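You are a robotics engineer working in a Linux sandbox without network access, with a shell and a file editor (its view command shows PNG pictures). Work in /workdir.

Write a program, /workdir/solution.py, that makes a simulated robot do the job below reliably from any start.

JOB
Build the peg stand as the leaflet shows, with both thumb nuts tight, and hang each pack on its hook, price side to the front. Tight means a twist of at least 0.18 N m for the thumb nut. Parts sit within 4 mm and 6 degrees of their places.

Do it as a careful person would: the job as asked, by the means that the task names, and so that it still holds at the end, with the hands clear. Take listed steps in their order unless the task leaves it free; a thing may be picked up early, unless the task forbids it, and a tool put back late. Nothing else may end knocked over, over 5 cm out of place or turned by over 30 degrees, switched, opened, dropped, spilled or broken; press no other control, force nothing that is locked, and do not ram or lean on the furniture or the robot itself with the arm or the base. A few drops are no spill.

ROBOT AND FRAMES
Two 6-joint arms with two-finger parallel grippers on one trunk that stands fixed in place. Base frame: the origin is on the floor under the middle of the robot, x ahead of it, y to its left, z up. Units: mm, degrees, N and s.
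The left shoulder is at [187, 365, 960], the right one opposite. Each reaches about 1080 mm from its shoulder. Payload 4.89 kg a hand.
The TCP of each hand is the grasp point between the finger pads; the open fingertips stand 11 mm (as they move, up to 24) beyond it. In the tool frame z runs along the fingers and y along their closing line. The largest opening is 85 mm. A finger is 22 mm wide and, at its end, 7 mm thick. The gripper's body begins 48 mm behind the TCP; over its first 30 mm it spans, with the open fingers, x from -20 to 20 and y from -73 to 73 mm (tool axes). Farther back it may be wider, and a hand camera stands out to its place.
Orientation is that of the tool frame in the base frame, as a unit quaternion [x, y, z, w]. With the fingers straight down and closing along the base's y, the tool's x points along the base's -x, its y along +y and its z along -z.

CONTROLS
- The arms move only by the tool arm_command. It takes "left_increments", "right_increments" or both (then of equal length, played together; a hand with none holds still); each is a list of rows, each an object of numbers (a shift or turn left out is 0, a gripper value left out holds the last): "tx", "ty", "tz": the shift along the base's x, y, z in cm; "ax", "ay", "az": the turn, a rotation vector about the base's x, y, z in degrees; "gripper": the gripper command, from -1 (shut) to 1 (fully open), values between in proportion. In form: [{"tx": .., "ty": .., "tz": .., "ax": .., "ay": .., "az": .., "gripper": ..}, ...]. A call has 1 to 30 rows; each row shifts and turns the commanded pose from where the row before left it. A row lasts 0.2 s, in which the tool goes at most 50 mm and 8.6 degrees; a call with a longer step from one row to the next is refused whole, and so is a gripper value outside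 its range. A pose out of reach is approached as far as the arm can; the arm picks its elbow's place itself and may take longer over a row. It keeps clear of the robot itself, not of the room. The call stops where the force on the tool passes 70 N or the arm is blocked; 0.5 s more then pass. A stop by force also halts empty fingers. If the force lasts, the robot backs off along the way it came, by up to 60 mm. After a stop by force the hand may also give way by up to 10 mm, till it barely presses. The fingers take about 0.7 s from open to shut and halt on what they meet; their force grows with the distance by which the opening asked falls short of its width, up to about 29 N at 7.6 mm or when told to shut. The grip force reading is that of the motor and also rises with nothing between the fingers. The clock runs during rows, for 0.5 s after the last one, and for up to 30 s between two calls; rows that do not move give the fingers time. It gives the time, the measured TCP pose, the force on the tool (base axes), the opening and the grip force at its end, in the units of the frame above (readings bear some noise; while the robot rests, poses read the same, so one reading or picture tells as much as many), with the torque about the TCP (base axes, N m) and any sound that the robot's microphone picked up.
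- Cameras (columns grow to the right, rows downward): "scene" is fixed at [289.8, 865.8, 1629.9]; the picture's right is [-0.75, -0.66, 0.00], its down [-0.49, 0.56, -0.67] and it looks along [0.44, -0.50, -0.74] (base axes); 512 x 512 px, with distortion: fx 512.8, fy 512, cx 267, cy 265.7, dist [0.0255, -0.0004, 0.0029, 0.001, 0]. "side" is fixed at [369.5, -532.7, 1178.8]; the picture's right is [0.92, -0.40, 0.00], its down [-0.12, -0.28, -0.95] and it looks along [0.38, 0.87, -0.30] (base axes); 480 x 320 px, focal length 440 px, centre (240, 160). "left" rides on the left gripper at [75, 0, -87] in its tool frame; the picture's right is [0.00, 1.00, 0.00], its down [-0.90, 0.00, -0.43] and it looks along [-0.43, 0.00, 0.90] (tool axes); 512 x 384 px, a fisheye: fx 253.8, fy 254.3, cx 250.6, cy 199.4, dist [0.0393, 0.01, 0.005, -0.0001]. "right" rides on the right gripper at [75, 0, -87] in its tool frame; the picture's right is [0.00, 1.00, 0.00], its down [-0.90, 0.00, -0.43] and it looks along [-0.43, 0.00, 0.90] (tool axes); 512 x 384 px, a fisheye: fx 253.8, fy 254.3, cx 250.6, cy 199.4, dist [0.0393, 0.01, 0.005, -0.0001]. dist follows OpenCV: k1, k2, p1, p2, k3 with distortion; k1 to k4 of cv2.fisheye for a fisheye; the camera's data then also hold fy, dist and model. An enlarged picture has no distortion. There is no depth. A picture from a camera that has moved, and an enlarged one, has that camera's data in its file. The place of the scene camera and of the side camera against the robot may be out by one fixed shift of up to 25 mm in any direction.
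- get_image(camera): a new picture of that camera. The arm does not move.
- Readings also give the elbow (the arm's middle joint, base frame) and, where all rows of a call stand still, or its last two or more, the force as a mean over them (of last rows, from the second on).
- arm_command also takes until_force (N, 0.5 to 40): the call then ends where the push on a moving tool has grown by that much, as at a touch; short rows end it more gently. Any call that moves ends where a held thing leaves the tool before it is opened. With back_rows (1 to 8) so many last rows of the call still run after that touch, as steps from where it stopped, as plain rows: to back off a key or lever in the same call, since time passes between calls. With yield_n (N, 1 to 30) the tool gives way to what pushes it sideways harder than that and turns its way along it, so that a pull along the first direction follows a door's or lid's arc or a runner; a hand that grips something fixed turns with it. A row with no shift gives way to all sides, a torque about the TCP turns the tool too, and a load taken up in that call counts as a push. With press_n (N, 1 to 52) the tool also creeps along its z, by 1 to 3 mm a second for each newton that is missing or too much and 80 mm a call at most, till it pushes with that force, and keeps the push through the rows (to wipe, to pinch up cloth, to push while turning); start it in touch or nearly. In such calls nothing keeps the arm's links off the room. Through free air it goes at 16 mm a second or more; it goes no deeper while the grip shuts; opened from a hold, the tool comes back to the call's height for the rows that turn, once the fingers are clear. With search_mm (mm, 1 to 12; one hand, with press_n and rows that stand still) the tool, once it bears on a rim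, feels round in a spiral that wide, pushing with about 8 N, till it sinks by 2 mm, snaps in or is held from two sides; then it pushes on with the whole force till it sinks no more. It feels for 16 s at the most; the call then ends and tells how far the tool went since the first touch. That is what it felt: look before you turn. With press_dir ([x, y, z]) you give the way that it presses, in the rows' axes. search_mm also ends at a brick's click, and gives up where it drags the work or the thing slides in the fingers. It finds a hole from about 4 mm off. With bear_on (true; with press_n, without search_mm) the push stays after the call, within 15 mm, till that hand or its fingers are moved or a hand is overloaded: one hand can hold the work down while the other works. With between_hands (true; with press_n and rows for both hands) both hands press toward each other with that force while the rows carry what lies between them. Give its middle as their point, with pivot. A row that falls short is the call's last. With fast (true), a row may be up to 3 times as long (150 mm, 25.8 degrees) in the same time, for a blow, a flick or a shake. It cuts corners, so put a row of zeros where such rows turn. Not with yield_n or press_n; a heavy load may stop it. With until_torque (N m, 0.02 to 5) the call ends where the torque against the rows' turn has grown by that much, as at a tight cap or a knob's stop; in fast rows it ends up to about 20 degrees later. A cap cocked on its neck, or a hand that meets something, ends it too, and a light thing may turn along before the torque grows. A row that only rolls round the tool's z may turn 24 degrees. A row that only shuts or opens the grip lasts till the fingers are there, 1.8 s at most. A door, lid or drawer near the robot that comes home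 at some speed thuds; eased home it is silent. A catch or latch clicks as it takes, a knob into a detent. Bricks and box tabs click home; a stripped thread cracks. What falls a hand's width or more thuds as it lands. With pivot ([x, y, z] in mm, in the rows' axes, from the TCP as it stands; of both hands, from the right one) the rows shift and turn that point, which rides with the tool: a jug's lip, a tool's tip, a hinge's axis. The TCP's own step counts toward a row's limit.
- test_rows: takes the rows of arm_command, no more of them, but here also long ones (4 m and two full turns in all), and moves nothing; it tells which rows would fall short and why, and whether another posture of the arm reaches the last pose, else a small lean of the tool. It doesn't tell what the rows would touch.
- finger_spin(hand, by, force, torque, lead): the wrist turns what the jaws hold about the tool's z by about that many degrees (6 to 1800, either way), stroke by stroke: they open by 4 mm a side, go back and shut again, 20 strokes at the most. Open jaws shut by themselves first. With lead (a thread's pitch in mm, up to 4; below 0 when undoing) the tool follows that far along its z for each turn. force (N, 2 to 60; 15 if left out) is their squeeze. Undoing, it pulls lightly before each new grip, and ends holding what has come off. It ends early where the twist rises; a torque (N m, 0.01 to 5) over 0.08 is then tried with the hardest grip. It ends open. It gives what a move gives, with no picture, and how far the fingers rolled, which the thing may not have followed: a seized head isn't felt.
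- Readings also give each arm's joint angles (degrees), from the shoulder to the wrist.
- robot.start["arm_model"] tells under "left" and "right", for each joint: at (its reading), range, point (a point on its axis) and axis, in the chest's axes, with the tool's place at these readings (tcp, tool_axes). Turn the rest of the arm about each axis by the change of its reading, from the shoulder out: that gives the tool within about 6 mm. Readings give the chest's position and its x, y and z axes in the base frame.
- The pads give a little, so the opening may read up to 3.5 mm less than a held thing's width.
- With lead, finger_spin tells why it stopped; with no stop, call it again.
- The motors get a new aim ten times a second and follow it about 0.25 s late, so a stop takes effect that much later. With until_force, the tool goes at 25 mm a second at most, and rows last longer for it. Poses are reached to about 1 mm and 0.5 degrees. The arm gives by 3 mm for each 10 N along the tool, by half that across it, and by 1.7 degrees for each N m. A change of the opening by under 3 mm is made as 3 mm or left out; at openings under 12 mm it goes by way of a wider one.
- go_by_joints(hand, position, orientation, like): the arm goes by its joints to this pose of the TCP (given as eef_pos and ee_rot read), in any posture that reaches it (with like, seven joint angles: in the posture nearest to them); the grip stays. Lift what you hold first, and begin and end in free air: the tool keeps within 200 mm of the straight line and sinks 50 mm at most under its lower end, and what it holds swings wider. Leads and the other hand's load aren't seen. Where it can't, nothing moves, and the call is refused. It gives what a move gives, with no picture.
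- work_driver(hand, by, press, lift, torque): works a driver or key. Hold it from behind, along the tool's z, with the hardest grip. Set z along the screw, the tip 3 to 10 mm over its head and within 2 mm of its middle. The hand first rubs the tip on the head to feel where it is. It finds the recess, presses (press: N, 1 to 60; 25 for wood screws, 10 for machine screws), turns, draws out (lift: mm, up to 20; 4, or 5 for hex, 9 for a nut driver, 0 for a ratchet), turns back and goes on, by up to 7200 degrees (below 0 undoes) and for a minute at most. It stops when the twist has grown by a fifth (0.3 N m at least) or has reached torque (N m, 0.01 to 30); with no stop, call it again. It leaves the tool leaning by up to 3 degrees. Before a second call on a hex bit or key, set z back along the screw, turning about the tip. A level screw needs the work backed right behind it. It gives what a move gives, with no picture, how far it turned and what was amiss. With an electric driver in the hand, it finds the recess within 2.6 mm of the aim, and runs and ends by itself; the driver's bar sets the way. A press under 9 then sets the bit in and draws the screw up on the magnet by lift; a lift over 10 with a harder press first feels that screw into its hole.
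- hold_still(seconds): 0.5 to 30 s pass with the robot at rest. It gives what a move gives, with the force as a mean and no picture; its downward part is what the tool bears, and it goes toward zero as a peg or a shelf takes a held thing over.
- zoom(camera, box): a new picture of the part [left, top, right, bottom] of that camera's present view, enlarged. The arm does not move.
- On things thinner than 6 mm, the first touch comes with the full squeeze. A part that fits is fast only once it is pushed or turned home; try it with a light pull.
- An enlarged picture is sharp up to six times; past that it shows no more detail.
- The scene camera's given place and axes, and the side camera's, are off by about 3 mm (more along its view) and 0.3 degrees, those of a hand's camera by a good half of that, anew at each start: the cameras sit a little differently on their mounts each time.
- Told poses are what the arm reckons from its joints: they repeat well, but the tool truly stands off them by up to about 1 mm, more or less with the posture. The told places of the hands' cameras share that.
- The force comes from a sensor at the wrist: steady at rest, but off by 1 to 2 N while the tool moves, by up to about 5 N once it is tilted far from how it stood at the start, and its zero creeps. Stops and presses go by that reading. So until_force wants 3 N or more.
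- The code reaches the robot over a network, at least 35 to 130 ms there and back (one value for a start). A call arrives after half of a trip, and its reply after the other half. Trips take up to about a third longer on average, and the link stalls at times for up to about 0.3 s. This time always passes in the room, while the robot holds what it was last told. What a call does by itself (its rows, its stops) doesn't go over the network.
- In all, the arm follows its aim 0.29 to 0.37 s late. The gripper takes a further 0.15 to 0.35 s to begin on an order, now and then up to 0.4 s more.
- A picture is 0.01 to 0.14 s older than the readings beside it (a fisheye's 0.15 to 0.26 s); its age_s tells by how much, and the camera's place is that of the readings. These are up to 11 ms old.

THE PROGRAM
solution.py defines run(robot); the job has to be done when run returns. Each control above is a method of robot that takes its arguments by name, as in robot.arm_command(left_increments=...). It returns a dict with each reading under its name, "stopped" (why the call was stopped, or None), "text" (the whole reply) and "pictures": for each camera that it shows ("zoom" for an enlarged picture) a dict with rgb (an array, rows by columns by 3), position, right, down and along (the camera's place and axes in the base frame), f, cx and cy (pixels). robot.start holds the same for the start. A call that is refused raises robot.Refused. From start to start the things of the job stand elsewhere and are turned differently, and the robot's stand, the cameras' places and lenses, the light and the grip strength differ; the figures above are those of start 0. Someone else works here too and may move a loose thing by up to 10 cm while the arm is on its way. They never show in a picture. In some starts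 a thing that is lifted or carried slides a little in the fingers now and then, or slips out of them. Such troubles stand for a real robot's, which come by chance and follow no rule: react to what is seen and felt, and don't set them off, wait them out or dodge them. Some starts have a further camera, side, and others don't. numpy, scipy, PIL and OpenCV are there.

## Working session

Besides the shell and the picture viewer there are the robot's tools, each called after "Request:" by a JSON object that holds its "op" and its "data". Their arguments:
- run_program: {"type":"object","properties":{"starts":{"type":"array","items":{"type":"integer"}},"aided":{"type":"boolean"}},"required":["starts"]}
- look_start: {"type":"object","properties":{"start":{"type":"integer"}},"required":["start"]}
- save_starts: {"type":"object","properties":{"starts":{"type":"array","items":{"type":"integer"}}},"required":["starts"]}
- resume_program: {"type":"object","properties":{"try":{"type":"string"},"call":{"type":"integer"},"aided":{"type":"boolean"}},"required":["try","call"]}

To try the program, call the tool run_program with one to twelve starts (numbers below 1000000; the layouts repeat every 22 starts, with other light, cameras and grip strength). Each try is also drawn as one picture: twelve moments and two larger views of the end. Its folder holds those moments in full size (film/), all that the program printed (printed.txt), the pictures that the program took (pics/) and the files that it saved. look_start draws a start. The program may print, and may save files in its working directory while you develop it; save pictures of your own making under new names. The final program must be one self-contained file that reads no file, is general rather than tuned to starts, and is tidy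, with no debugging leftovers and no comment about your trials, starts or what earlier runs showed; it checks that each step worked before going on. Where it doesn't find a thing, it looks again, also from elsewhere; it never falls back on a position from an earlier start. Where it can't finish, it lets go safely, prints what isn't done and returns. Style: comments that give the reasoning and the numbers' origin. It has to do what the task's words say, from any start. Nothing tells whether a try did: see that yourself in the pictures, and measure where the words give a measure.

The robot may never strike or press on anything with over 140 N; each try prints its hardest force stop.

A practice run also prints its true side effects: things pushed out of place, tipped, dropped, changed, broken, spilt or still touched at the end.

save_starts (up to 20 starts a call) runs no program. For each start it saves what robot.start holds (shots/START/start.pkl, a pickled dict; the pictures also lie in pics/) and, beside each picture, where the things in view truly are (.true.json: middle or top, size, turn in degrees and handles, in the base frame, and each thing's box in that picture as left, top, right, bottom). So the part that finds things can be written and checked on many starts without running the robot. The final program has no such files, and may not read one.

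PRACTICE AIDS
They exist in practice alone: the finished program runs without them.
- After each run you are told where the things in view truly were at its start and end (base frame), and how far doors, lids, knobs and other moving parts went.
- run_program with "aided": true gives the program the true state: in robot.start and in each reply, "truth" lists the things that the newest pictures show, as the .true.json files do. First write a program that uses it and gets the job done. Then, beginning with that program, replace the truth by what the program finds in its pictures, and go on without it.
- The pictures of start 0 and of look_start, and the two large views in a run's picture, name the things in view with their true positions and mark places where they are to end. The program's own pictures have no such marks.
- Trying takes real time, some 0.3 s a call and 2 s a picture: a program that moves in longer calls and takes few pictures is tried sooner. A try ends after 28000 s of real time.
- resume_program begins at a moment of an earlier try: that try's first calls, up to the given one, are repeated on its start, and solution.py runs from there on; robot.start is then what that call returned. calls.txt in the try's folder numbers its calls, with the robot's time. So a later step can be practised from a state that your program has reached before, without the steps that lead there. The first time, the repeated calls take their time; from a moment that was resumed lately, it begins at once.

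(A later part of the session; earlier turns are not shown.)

```bash
cd /workdir && ls -la . src dev && cat src/00* src/10_geometry.py
```

```text
.:
total 84
drwxr-xr-x  9 agent agent  4096 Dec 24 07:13 .
drwxr-xr-x 22 root  root   4096 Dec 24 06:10 ..
drwxr-xr-x  2 agent agent  4096 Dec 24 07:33 dev
-rw-r--r--  1 agent agent   714 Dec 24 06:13 mont.py
drwxr-xr-x  2 agent agent  4096 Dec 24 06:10 pics
drwxr-xr-x 22 agent agent  4096 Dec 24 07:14 runs
drwxr-xr-x 14 agent agent  4096 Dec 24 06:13 shots
-rw-r--r--  1 agent agent 40861 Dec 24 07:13 solution.py
drwxr-xr-x  2 agent agent  4096 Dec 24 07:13 src
drwxr-xr-x  3 agent agent  4096 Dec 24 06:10 start0
drwxr-xr-x  2 agent agent  4096 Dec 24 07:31 v

dev:
total 68
drwxr-xr-x 2 agent agent 4096 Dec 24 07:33 .
drwxr-xr-x 9 agent agent 4096 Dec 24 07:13 ..
-rwxr-xr-x 1 agent agent  219 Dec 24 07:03 build.sh
-rw-r--r-- 1 agent agent  943 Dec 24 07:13 exp.py
-rw-r--r-- 1 agent agent 1557 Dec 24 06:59 kin_test.py
-rw-r--r-- 1 agent agent 4311 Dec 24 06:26 lib0.py
-rw-r--r-- 1 agent agent  831 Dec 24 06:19 meas.py
-rw-r--r-- 1 agent agent  785 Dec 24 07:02 t1.py
-rw-r--r-- 1 agent agent  975 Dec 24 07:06 t2.py
-rw-r--r-- 1 agent agent  228 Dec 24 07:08 t3.py
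-rw-r--r-- 1 agent agent  382 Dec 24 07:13 t4.py
-rw-r--r-- 1 agent agent  925 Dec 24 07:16 t5.py
-rw-r--r-- 1 agent agent 1036 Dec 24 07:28 t6.py
-rw-r--r-- 1 agent agent 1023 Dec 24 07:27 t7.py
-rw-r--r-- 1 agent agent  322 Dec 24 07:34 t8.py
-rw-r--r-- 1 agent agent 2638 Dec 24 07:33 tools.py

src:
total 72
drwxr-xr-x 2 agent agent  4096 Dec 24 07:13 .
drwxr-xr-x 9 agent agent  4096 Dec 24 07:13 ..
-rw-r--r-- 1 agent agent  9742 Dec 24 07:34 10_geometry.py
-rw-r--r-- 1 agent agent  5270 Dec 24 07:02 20_parts.py
-rw-r--r-- 1 agent agent 13555 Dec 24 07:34 30_vision.py
-rw-r--r-- 1 agent agent 12402 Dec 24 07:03 40_arm.py
-rw-r--r-- 1 agent agent 11459 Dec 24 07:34 50_finding.py
import functools
import itertools

import cv2
import numpy as np
from scipy.spatial.transform import Rotation


# ----------------------------------------------------------------------------------------------
# Geometry. Lengths are in mm, angles in degrees, and a pose is a 4 x 4 matrix.
# ----------------------------------------------------------------------------------------------

X, Y, Z = np.eye(3)


def unit(v):
    v = np.asarray(v, float)
    return v / np.linalg.norm(v)


def shift(*v):
    pose = np.eye(4)
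    pose[:3, 3] = np.ravel(v)
    return pose


def turn(axis, degrees=1.0):
    """The rotation by the rotation vector axis * degrees."""
    pose = np.eye(4)
    pose[:3, :3] = cv2.Rodrigues(np.radians(np.asarray(axis, float) * degrees))[0]
    return pose


def frame(origin, z, y):
    """The pose at origin whose z is as given and whose y is as near to the given one as may be."""
    z = unit(z)
    y = unit(y - np.dot(y, z) * z)
    pose = shift(origin)
    pose[:3, :3] = np.column_stack([np.cross(y, z), y, z])
    return pose


def inverse(pose):
    back = np.eye(4)
    back[:3, :3] = pose[:3, :3].T
    back[:3, 3] = -pose[:3, :3].T @ pose[:3, 3]
    return back


def apply(pose, points):
    return np.asarray(points, float) @ pose[:3, :3].T + pose[:3, 3]


def place(pose):
    return pose[:3, 3].copy()


def axis_of(pose, index):
    return pose[:3, index].copy()


def rotation_between(start, end):
    """The rotation vector, in base axes and degrees, that turns start's axes into end's."""
    return Rotation.from_matrix(end[:3, :3] @ start[:3, :3].T).as_rotvec(degrees=True)


def angle_between(a, b):
    return np.degrees(np.arccos(np.clip(np.dot(unit(a), unit(b)), -1, 1)))


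def distance(a, b):
    return np.linalg.norm(place(a) - place(b))


def step_between(start, end):
    """The shift and the rotation vector from start to end, in start's axes."""
    return np.r_[place(inverse(start) @ end), rotation_between(np.eye(4), inverse(start) @ end)]


def heading(vector):
    return np.degrees(np.arctan2(vector[1], vector[0]))


class Solid:
    """A box, or a cylinder along its own z, given by its pose and half sizes."""

    def __init__(self, pose, half, round_=False):
        self.pose, self.back = pose, inverse(pose)
        self.half, self.round = np.asarray(half, float), round_

    def depth(self, points):
        """How far the points lie outside (negative: inside)."""
        local = apply(self.back, points)
        if self.round:
            out = np.stack([np.hypot(local[..., 0], local[..., 1]) - self.half[0],
                            np.abs(local[..., 2]) - self.half[2]], axis=-1)
        else:
            out = np.abs(local) - self.half
        return np.linalg.norm(np.maximum(out, 0), axis=-1) + np.minimum(out.max(axis=-1), 0)

    def hides(self, points, eye, grow):
        """Which lines from the points to the eye pass through the solid, grown by some mm."""
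        start = apply(self.back, points)
        way = apply(self.back, eye) - start
        way[np.abs(way) < 1e-9] = 1e-9
        half = self.half + grow
        ends = (-half - start) / way, (half - start) / way
        enter, leave = np.minimum(*ends).max(axis=1), np.maximum(*ends).min(axis=1)
        if self.round:
            a = (way[:, :2] ** 2).sum(axis=1)
            b = (way[:, :2] * start[:, :2]).sum(axis=1)
            square = b * b - a * ((start[:, :2] ** 2).sum(axis=1) - half[0] ** 2)
            root = np.sqrt(np.maximum(square, 0))
            enter, leave = np.maximum(enter, (-b - root) / a), np.minimum(leave, (-b + root) / a)
        return (enter < leave) & (leave > 0) & (leave < 1)

    def skin(self, spacing):
        """Points spread over the surface, for clearance checks."""
        grids = [np.linspace(-h, h, int(np.ceil(2 * h / spacing)) + 1) for h in self.half]
        points = np.array(list(itertools.product(*grids)))
        points = points[(np.abs(points) >= self.half - 1e-6).any(axis=1)]
        if self.round:
            radius = np.maximum(np.hypot(points[:, 0], points[:, 1]), self.half[0])
            points[:, :2] *= (self.half[0] / radius)[:, None]
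        return apply(self.pose, points)


def box(x, y, z):
    """The box over these three ranges."""
    limits = np.sort([x, y, z], axis=1)
    return Solid(shift(limits.mean(axis=1)), np.ptp(limits, axis=1) / 2)


def rod(start, end, radius):
    start, end = np.asarray(start, float), np.asarray(end, float)
    side = X if abs(unit(end - start)[0]) < 0.5 else Y
    return Solid(frame((start + end) / 2, end - start, side),
                 (radius, radius, np.linalg.norm(end - start) / 2), True)


def loop(corners):
    """The closed polygon through the corners, as a polyline."""
    return np.array(list(corners) + [corners[0]], float)


def circle(middle, normal, radius):
    pose = frame(middle, normal, X if abs(unit(normal)[0]) < 0.5 else Y)
    angles = np.linspace(0, 2 * np.pi, 49)
    return apply(pose, radius * np.column_stack([np.cos(angles), np.sin(angles), 0 * angles]))


def prism(profile, index, low, high):
    """The edges of a polygon drawn out from low to high along the axis with this index."""
    ends = [np.insert(np.array(profile, float), index, level, axis=1) for level in (low, high)]
    return [loop(end) for end in ends] + [np.array(pair) for pair in zip(*ends)]


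def rectangle(a, b):
    return [(a[0], b[0]), (a[1], b[0]), (a[1], b[1]), (a[0], b[1])]


def points_along(line, spacing):
    """Evenly spread points on a polyline, each followed by the tangent there."""
    steps = line[1:] - line[:-1]
    lengths = np.linalg.norm(steps, axis=1)
    run = np.cumsum(lengths)
    count = max(1, round(run[-1] / spacing))
    at = (np.arange(count) + 0.5) * run[-1] / count
    piece = np.searchsorted(run, at)
    tangents = steps[piece] / lengths[piece, None]
    return np.hstack([line[piece + 1] + tangents * (at - run[piece])[:, None], tangents])


class Shape:
    """A part: solids, which hide and block things, and the edges that a camera sees on it.

    The outlines of round solids depend on the viewpoint and are added for each view.
    """

    def __init__(self, solids, edges=(), spacing=6):
        self.solids, self.edges = list(solids), list(edges)
        self.skin = np.vstack([solid.skin(spacing) for solid in self.solids])
        self.middle = (self.skin.min(axis=0) + self.skin.max(axis=0)) / 2
        self.radius = np.linalg.norm(self.skin - self.middle, axis=1).max()
        self.centres = np.array([place(solid.pose) for solid in self.solids])
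        self.radii = np.array([np.linalg.norm(solid.half) + 2 for solid in self.solids])

    @functools.lru_cache(maxsize=None)
    def fixed_points(self, spacing):
        return [points_along(line, spacing) for line in self.edges]

    def edge_points(self, eye, spacing):
        """Points along all edges with their tangents, for an eye given in the part's frame."""
        pieces = list(self.fixed_points(1.25 ** round(np.log(spacing) / np.log(1.25))))
        for solid in self.solids:
            flat, (radius, _, half) = apply(solid.back, eye)[:2], solid.half
            if solid.round and np.linalg.norm(flat) > radius:
                swing = np.arccos(radius / np.linalg.norm(flat))
                for angle in np.arctan2(flat[1], flat[0]) + np.array([-swing, swing]):
                    x, y = radius * np.cos(angle), radius * np.sin(angle)
                    pieces.append(points_along(apply(solid.pose, [(x, y, -half), (x, y, half)]),
                                               spacing))
        return np.hsplit(np.vstack(pieces), 2)


class Adjustable:
    """Something whose pose the pictures may correct. slack tells how far it may be from the first
    guess, along and about the axes of the pivot, which is given in its own frame."""

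    def __init__(self, pose, slack, pivot):
        self.pose, self.guess, self.slack, self.pivot = pose, pose, np.array(slack, float), pivot

    def stepped(self, step):
        return self.guess @ self.pivot @ shift(step[:3]) @ turn(step[3:]) @ inverse(self.pivot)

    @property
    def step(self):
        return step_between(self.guess @ self.pivot, self.pose @ self.pivot)


class Body(Adjustable):
    """A shape at a pose. support is the share of its edges that the pictures confirmed."""

    def __init__(self, shape, pose, slack=(0,) * 6, pivot=None):
        super().__init__(pose, slack, shift(shape.middle) if pivot is None else pivot)
        self.shape, self.support = shape, 0.0

    @property
    def middle(self):
        return apply(self.pose, self.shape.middle)

    def at(self, *point):
        return apply(self.pose, point)

    def loosened(self, *slack):
        return Body(self.shape, self.pose, slack)

    def hides(self, points, eye, grow):
        back = inverse(self.pose)
        points, eye = apply(back, points), apply(back, eye)
        rays = (points - eye) / np.linalg.norm(points - eye, axis=1, keepdims=True)
        centres = self.shape.centres - eye
        ahead = (rays @ centres.T).max(axis=0, initial=0)
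        hidden = np.zeros(len(points), bool)
        for index in np.flatnonzero((centres ** 2).sum(axis=1) - ahead ** 2 < self.shape.radii ** 2):
            hidden |= self.shape.solids[index].hides(points, eye, grow)
        return hidden

    def gap(self, points, limit):
        """The least distance from the points to the body, or limit if that is smaller."""
        points = points[np.linalg.norm(points - self.middle, axis=1) < self.shape.radius + limit]
        if not len(points):
            return limit
        local = apply(inverse(self.pose), points)
        return min(limit, *(solid.depth(local).min() for solid in self.shape.solids))cat: 'src/00*': No such file or directory
```

```bash
cd /workdir && cat src/20_parts.py src/30_vision.py
```

```text
# ----------------------------------------------------------------------------------------------
# The parts, measured in enlarged pictures and with the gripper. In each part's frame, as it sits
# in the finished stand, x points to the back, y to the left and z up.
# ----------------------------------------------------------------------------------------------

SPAN = 130.0                # from the stand's middle to each post
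PLATE_TOP, SOCKET_TOP = 6.0, 41.0
SHOULDER, STUD_TOP = 175.0, 211.0
RAIL_TOP, NOTCH_FLOOR = 25.0, 21.0
NOTCHES = (75.0, 0.0, -75.0)    # from left to right
NUT_RADIUS, NUT_TOP = 15.0, 18.0
TAB_X, TAB_TOP = -4.8, 12.0     # the hook's front plate stands up over its saddle like a tab
PRONG_Z = -19.0
PRONG_BEND, PRONG_TIP = np.array([-62.0, 0, PRONG_Z]), np.array([-72.2, 0, PRONG_Z + 6.3])
CARD_TOP, CARD_BOTTOM, CARD_SIDE, HOLE_RADIUS = 12.0, -100.0, 28.0, 5.5
BLISTER = ((-11.0, 11.0), (-20.0, 20.0), (-81.0, -35.0))


def foot_shape():
    """Origin: on the work board, midway between the sockets."""
    solids = [box((-100, 25), (-150, 150), (0, PLATE_TOP))]
    edges = prism(rectangle((-100, 25), (-150, 150)), 2, 0, PLATE_TOP)
    for y in (SPAN, -SPAN):
        solids.append(box((-12.2, 12.2), (y - 12.2, y + 12.2), (PLATE_TOP, SOCKET_TOP)))
        edges += prism(rectangle((-12.2, 12.2), (y - 12.2, y + 12.2)), 2, PLATE_TOP, SOCKET_TOP)
        edges += prism(rectangle((-8.4, 8.4), (y - 8.4, y + 8.4)), 2, SOCKET_TOP, 0)[:1]
    return Shape(solids, edges, 12)


def post_shape():
    """Origin: the middle of the lower end."""
    solids = [box((-8, 8), (-8, 8), (0, SHOULDER)), rod(Z * SHOULDER, Z * (STUD_TOP - 1.3), 4)]
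    edges = prism(rectangle((-8, 8), (-8, 8)), 2, 0, SHOULDER)
    edges += [circle(Z * (STUD_TOP - 1.3), Z, 4), circle(Z * STUD_TOP, Z, 2.7)]
    return Shape(solids, edges)


def rail_shape():
    """Origin: the middle of the underside."""
    steps = [-121.0] + [y + side for y in NOTCHES[::-1] for side in (-11.2, 11.2)] + [121.0]
    solids, profile = [box((-3, 3), (-121, 121), (0, NOTCH_FLOOR))], [(-121, 0)]
    for start, end in zip(steps[::2], steps[1::2]):
        solids.append(box((-3, 3), (start, end), (NOTCH_FLOOR - 1, RAIL_TOP)))
        profile += [(start, NOTCH_FLOOR), (start, RAIL_TOP), (end, RAIL_TOP), (end, NOTCH_FLOOR)]
    edges = prism(profile + [(121, 0)], 0, -3, 3)
    for y in (SPAN, -SPAN):
        solids.append(rod((0, y, 0), (0, y, RAIL_TOP), 9.5))
        edges += [circle((0, y, z), Z, radius) for z in (0, RAIL_TOP) for radius in (4.5, 9.5)]
    return Shape(solids, edges)


def nut_shape():
    """Origin: the middle of the open underside. The top has a 3 mm chamfer."""
    solids = [rod(Z * 0, Z * (NUT_TOP - 3), NUT_RADIUS)]
    edges = [circle(Z * z, Z, NUT_RADIUS) for z in (0, NUT_TOP - 3)]
    return Shape(solids, edges + [circle(Z * NUT_TOP, Z, NUT_RADIUS - 3)])


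def hook_shape():
    """Origin: under the middle of the saddle, where it bears on the notch's floor."""
    front, back = (TAB_X - 1, TAB_X + 1), (3.8, 5.3)
    solids = [box(front, (-10, 10), (-27, TAB_TOP)), box((TAB_X, back[1]), (-10, 10), (0, 1.5)),
              box(back, (-10, 10), (-11, 1.5)),
              rod((TAB_X - 1, 0, PRONG_Z), PRONG_BEND, 2), rod(PRONG_BEND, PRONG_TIP, 2)]
    profile = [(front[0], -27), (front[0], TAB_TOP), (front[1], TAB_TOP), (front[1], 1.5),
               (back[1], 1.5), (back[1], -11), (back[0], -11), (back[0], 0), (front[1], 0),
               (front[1], -27)]
    edges = prism(profile, 1, -10, 10) + [circle(PRONG_TIP, PRONG_TIP - PRONG_BEND, 2)]
    return Shape(solids, edges, 4)


def pack_shape():
    """Origin: the middle of the hole. The blister is clear, so only the card's edges count."""
    card = ((-CARD_SIDE, CARD_SIDE), (CARD_BOTTOM, CARD_TOP))
    edges = prism(rectangle(*card), 0, -1, 1) + [circle(X * x, X, HOLE_RADIUS) for x in (-1, 1)]
    return Shape([box((-1, 1), *card), box(*BLISTER)], edges)


FOOT, POST, RAIL, NUT = foot_shape(), post_shape(), rail_shape(), nut_shape()
HOOK, PACK = hook_shape(), pack_shape()


def fingertip(opening):
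    """How far the fingertips stand beyond the TCP: they swing on 57.5 mm links, from 11 mm when
    open to a good 24 mm when shut."""
    return np.sqrt(57.5 ** 2 - (opening / 2 - 5.5) ** 2) - 33.0


def hand_shape(opening):
    """The gripper with its camera and the last wrist joint, in the tool's frame."""
    gap, tip = opening / 2, fingertip(opening)
    solids = [box((-20, 20), (-40, 40), (-80, -60)), rod(Z * -80, Z * -290, 42),
              box((-62, -37), (-16, 16), (-118, -78)), box((64, 102), (-16, 16), (-122, -88))]
    for side in (1, -1):
        def across(low, high):
            return side * (gap + low), side * (gap + high)
        solids += [box((-11, 11), across(0, 7.5), (tip - 37.5, tip)),
                   box((-8, 8), across(7.5, 14), (tip - 40, tip - 12)),
                   box((-14, 14), across(2, 20), (tip - 57, tip - 37.5)),
                   box((-14, 14), across(18, 31), (tip - 57, tip - 44)),
                   box((-20, 20), (side * min(gap + 2, 10), side * (gap + 14)), (-80, tip - 50)),
                   box((-14, 14), (side * (gap + 14), side * max(62, gap + 31)), (-92, tip - 57))]
    return Shape(solids, spacing=9)


# ----------------------------------------------------------------------------------------------
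# Vision. A part is found by laying its edges over a picture and moving it till they meet edges
# there. That needs no fixed colour or brightness, and the same code serves all parts and cameras.
# ----------------------------------------------------------------------------------------------

# A hand's camera sits about 2 mm and 0.2 degrees off its told place, says the robot's data.
MOUNT_SLACK = (2.0, 2.0, 3.5, 0.25, 0.25, 0.25)


class Mount(Adjustable):
    """What is learnt about a camera: the correction to its told pose, in its own frame, and the
    colour in which it shows grey."""

    def __init__(self):
        super().__init__(np.eye(4), MOUNT_SLACK, np.eye(4))
        self.grey = np.ones(3)


class View:
    """A picture with its camera, and the bodies (hands, mostly) that may be in the way."""

    def __init__(self, picture, mount, blockers=()):
        self.rgb, self.mount, self.blockers = np.asarray(picture["rgb"]), mount, list(blockers)
        self.told = frame(picture["position"], picture["along"], np.array(picture["down"]))
        self.focal = np.array([picture["f"], picture.get("fy", picture["f"])])
        self.centre = np.array([picture["cx"], picture["cy"]])
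        self.fisheye = picture["dist"] if picture.get("model") == "fisheye" else None
        self.size = np.array(self.rgb.shape[1::-1])

    @property
    def pose(self):
        return self.told @ self.mount.pose

    def project(self, points, pose=None):
        local = apply(inverse(self.pose if pose is None else pose), points)
        if self.fisheye is None:
            return self.centre + self.focal * local[..., :2] / np.maximum(local[..., 2:], 1e-3)
        aside = np.maximum(np.linalg.norm(local[..., :2], axis=-1, keepdims=True), 1e-9)
        angle = np.arctan2(aside, local[..., 2:])
        bent = angle * (1 + sum(k * angle ** (2 * i + 2) for i, k in enumerate(self.fisheye)))
        return self.centre + self.focal * local[..., :2] * bent / aside

    def on_plane(self, pixels, point, normal=Z):
        """Where the lines of sight through the pixels meet a plane."""
        flat = (np.atleast_2d(pixels) - self.centre) / self.focal
        if self.fisheye is not None:
            flat = cv2.fisheye.undistortPoints(flat[None], np.eye(3), np.array(self.fisheye))[0]
        rays = np.column_stack([flat, np.ones(len(flat))]) @ self.pose[:3, :3].T
        eye = place(self.pose)
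        return eye + rays * (np.dot(point - eye, normal) / (rays @ normal))[:, None]

    def pixel_size(self, point):
        return np.linalg.norm(point - place(self.pose)) / self.focal[0]

    def inside(self, pixels, border=3):
        return ((pixels >= border) & (pixels < self.size - 1 - border)).all(axis=-1)

    def hidden(self, points, bodies=(), grow=-0.12):
        """Which points the blockers or the given bodies cover. A body is taken a little smaller
        than it is, or it would cover its own edges."""
        eye, hidden = place(self.pose), np.zeros(len(points), bool)
        for body in self.blockers:
            hidden |= body.hides(points, eye, 0.8)
        for body in bodies:
            hidden |= body.hides(points, eye, grow)
        return hidden

    def slope(self, blur):
        """The gradients (u, v) of brightness and two colour channels, in units of the grain."""
        picture = cv2.cvtColor(self.rgb, cv2.COLOR_RGB2YCrCb).astype(np.float32)
        slopes = np.gradient(cv2.GaussianBlur(picture, (0, 0), blur), axis=(1, 0))
        # Most of any picture is plain, so the lower quartile shows the grain alone.
        grain = np.percentile(np.hypot(*slopes)[::3, ::3], 25, axis=(0, 1)) + 0.12 / blur
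        return [(slope / grain).astype(np.float32) for slope in slopes]

    def edginess(self, blur):
        """For 12 directions, from -1 to 1: how surely an edge runs across it at each pixel.

        Six times the grain counts half, so a faint edge counts and a glaring one does not outvote
        the rest. Print and clutter change both along and across, and so cancel.
        """
        u, v = self.slope(blur)
        uu, uv, vv = (u * u).sum(axis=2), (u * v).sum(axis=2), (v * v).sum(axis=2)
        angles = np.radians(np.arange(12) * 15, dtype=np.float32)[:, None, None]
        power = np.cos(angles) ** 2 * uu + np.sin(2 * angles) * uv + np.sin(angles) ** 2 * vv
        sure = power / (power + 36)
        sure = sure - np.roll(sure, 6, axis=0)
        sure[:, [0, -1]] = sure[:, :, [0, -1]] = 0
        return sure

    def mask(self, colour):
        return colour_mask(self.rgb / self.mount.grey, colour)

    def pixels_of(self, points, bodies=()):
        """Which points are in plain view, and their rows and columns."""
        pixels = self.project(points)
        shown = self.inside(pixels) & ~self.hidden(points, bodies)
        return shown, tuple(np.round(pixels[shown]).astype(int).T[::-1])

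    def edges(self, body, others, pixels_apart):
        """The body's visible edge points, in its own frame, and their normals in the picture."""
        skin = apply(body.pose, body.shape.skin[::7])
        skin = skin[self.inside(self.project(skin), -30)]
        if not len(skin):
            return np.zeros((0, 3)), np.zeros((0, 2))
        local, tangents = body.shape.edge_points(apply(inverse(body.pose), place(self.pose)),
                                                 pixels_apart * self.pixel_size(skin.mean(axis=0)))
        pixels = self.project(apply(body.pose, local))
        keep = self.inside(pixels)
        keep[keep] = ~self.hidden(apply(body.pose, local[keep]), [body, *others])
        local, tangents, pixels = local[keep], tangents[keep], pixels[keep]
        along = self.project(apply(body.pose, local + 0.01 * tangents)) - pixels
        along /= np.maximum(np.linalg.norm(along, axis=1, keepdims=True), 1e-12)
        return local, along[:, ::-1] * (-1, 1)


def colour_mask(balanced, colour):
    """Where a picture has the colour. Hue and colourfulness are taken from the ratios of the
    channels, which do not change with the brightness."""
    red, green, blue = np.log(cv2.GaussianBlur(balanced, (0, 0), 1.0) + 6).transpose(2, 0, 1)
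    tint = red - (green + blue) / 2, (green - blue) * 0.866
    hue, spread, least, most = colour
    return ((np.abs((heading(tint) - hue + 180) % 360 - 180) <= spread)
            & (least <= np.hypot(*tint)) & (np.hypot(*tint) < most))


def sample(picture, pixels):
    """The picture's values at pixels of any array shape, interpolated."""
    flat = np.asarray(pixels, np.float32).reshape(-1, 2)
    padded = np.zeros((-(-len(flat) // 1024) * 1024, 2), np.float32)
    padded[:len(flat)] = flat
    values = cv2.remap(picture, padded.reshape(-1, 1024, 2), None, cv2.INTER_LINEAR)
    return values.reshape(len(padded), -1)[:len(flat)].reshape(np.shape(pixels)[:-1] + (-1,))


def match(views, body, moves, step, others=()):
    """For each of the moves, which lie step mm apart: how well the body's edges then meet the
    pictures', from about 0 to 1."""
    total, count = np.zeros(len(moves)), 5
    for view in views:
        blur = float(2 ** np.clip(np.round(np.log2(step / 2 / view.pixel_size(body.middle))), 0, 3))
        local, normals = view.edges(body, others, 3 + 2 * blur)
        thin = slice(None, None, len(local) // 120 + 1)
        if len(local):
            pixels = view.project(apply(body.pose, local[thin]) + moves[:, None])
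            u, v = np.moveaxis(np.clip(pixels + 0.5, 0, view.size - 1).astype(int), -1, 0)
            direction = np.round(heading(normals[thin].T) / 15).astype(int) % 12
            total += view.edginess(blur)[direction, v, u].sum(axis=1)
            count += len(direction)
    return total / count


def search(views, body, reach, turns=(0,), axes=(X, Y), others=(), steps=8):
    """Try the body on a grid, reach mm to each side along two axes, and turned about their
    normal at its pivot. Moves it to the best place, or to the nearer of two that are nearly as
    good, and gives the score."""
    grid = np.array(list(itertools.product(np.linspace(-1, 1, 2 * steps + 1), repeat=2)))
    moves, pivot, best = reach * grid @ np.array(axes), place(body.pose @ body.pivot), (-1, None)
    for angle in turns:
        pose = shift(pivot) @ turn(np.cross(*axes), angle) @ shift(-pivot) @ body.pose
        scores = (match(views, Body(body.shape, pose), moves, reach / steps, others)
                  - 0.02 * (np.linalg.norm(grid, axis=1) + abs(angle) / max(1, *turns)))
        if scores.max() > best[0]:
            best = scores.max(), shift(moves[scores.argmax()]) @ pose
    body.pose = best[1]
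    return best[0]


def nearest_edges(view, pixels, normals, reach):
    """For each pixel, how far along its normal the likeliest edge lies, and how clear it is.

    Rounded corners and shadows lay further edges beside the true ones. So all pixels first vote
    on one shift of the whole outline, and each then takes the clearest edge near that.
    """
    offsets = np.arange(-1.5 * reach - 4, 1.5 * reach + 4.1, 0.5)
    along = normals[:, ::-1] * (-1, 1)
    spots = (pixels[:, None, None] + offsets[:, None, None] * normals[:, None, None]
             + np.array([-2.5, 0, 2.5])[:, None] * along[:, None, None])
    slope_u, slope_v = (sample(slope, spots).mean(axis=2) for slope in view.slope(1.0))
    change = np.linalg.norm(slope_u * normals[:, None, :1] + slope_v * normals[:, None, 1:], axis=2)
    before, here, after = change[:, :-2], change[:, 1:-1], change[:, 2:]
    offsets, rows, width = offsets[1:-1], np.arange(len(pixels)), max(1.5, reach / 4)
    rival = 0.5 * here.max(axis=1, keepdims=True)
    clear = here ** 2 / (here ** 2 + rival ** 2 + 25.0) * ((here >= before) & (here > after))

    shifts = np.array(list(itertools.product(np.linspace(-reach, reach, 17), repeat=2)))
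    shifts = shifts[np.linalg.norm(shifts, axis=1) <= reach]
    spread = cv2.GaussianBlur(clear, (0, 1), 2 * width)
    votes = spread[rows, np.round(2 * (shifts @ normals.T - offsets[0])).astype(int)].sum(axis=1)
    expected = normals @ shifts[np.argmax(votes * (1 - 0.1 * (shifts ** 2).sum(axis=1) / reach ** 2))]

    score = clear * np.exp(-0.5 * ((offsets - expected[:, None]) / width) ** 2)
    pick = rows, np.argmax(score, axis=1)
    curve = np.minimum(before[pick] - 2 * here[pick] + after[pick], -1e-6)
    fine = np.clip(0.5 * (before[pick] - after[pick]) / curve, -0.5, 0.5)
    return offsets[pick[1]] + 0.5 * fine, score[pick] / 0.8


def fit(views, bodies, mounts=(), others=(), reach=5.0):
    """Move the bodies and the mounts, each within its slack, till the edges meet the pictures'.

    reach is how many pixels off they may be at first. Gives the least of the bodies' supports.
    """
    free = [thing for thing in (*bodies, *mounts) if thing.slack.any()]
    slack = np.concatenate([thing.slack for thing in free] or [[]])
    steps = np.concatenate([thing.step for thing in free] or [[]])
    for round_, span in enumerate(np.r_[np.geomspace(reach, 1.5, 6), 1.5, 1.5]):
        if round_ % 3 == 0:
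            seen = [(view, body, *view.edges(body, [b for b in (*bodies, *others) if b is not body],
                                             6)) for view in views for body in bodies]
            seen = [entry for entry in seen if len(entry[2])]
        # The unknowns are in units of the slack. The pull back to the first guess fades for one
        # that is far out, so that a real slide in one direction is not spread over the others.
        moved = steps / np.where(slack, slack, np.inf)
        pull = 1 / (1 + (moved / 3) ** 2)
        matrix, vector = np.diag(pull), -pull * moved
        votes = {body: [np.zeros(3)] for body in bodies}
        for view, body, local, normals in seen:
            pixels = view.project(apply(body.pose, local))
            miss, clear = nearest_edges(view, pixels, normals, span)
            # Rounded corners put real edges some 0.3 mm off the model's.
            unsure = 0.5 + 0.3 / view.pixel_size(apply(body.pose, local.mean(axis=0)))
            votes[body].append(clear * (np.abs(miss) < 0.5 + 1.3 * unsure))
            effect = np.zeros((len(local), len(slack)))
            for index in np.flatnonzero(slack):
                thing, first = free[index // 6], index - index % 6
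                if thing in (body, view.mount):
                    pose = thing.stepped(steps[first:first + 6]
                                         + 0.01 * slack[index] * np.eye(6)[index % 6])
                    new = (view.project(apply(pose, local)) if thing is body
                           else view.project(apply(body.pose, local), view.told @ pose))
                    effect[:, index] = 100 * ((new - pixels) * normals).sum(axis=1)
            # Points on one edge err alike, so a whole outline counts as 30 points at the most.
            weight = clear / (1 + (miss / span) ** 2) / unsure ** 2 * min(1, 30 / len(local))
            matrix = matrix + effect.T @ (weight[:, None] * effect)
            vector = vector + effect.T @ (weight * miss)
        steps = steps + slack * np.linalg.solve(matrix, vector)
        for index, thing in enumerate(free):
            thing.pose = thing.stepped(steps[6 * index:6 * index + 6])
    for body in bodies:
        body.support = np.concatenate(votes[body]).mean()
    return min(body.support for body in bodies)
```

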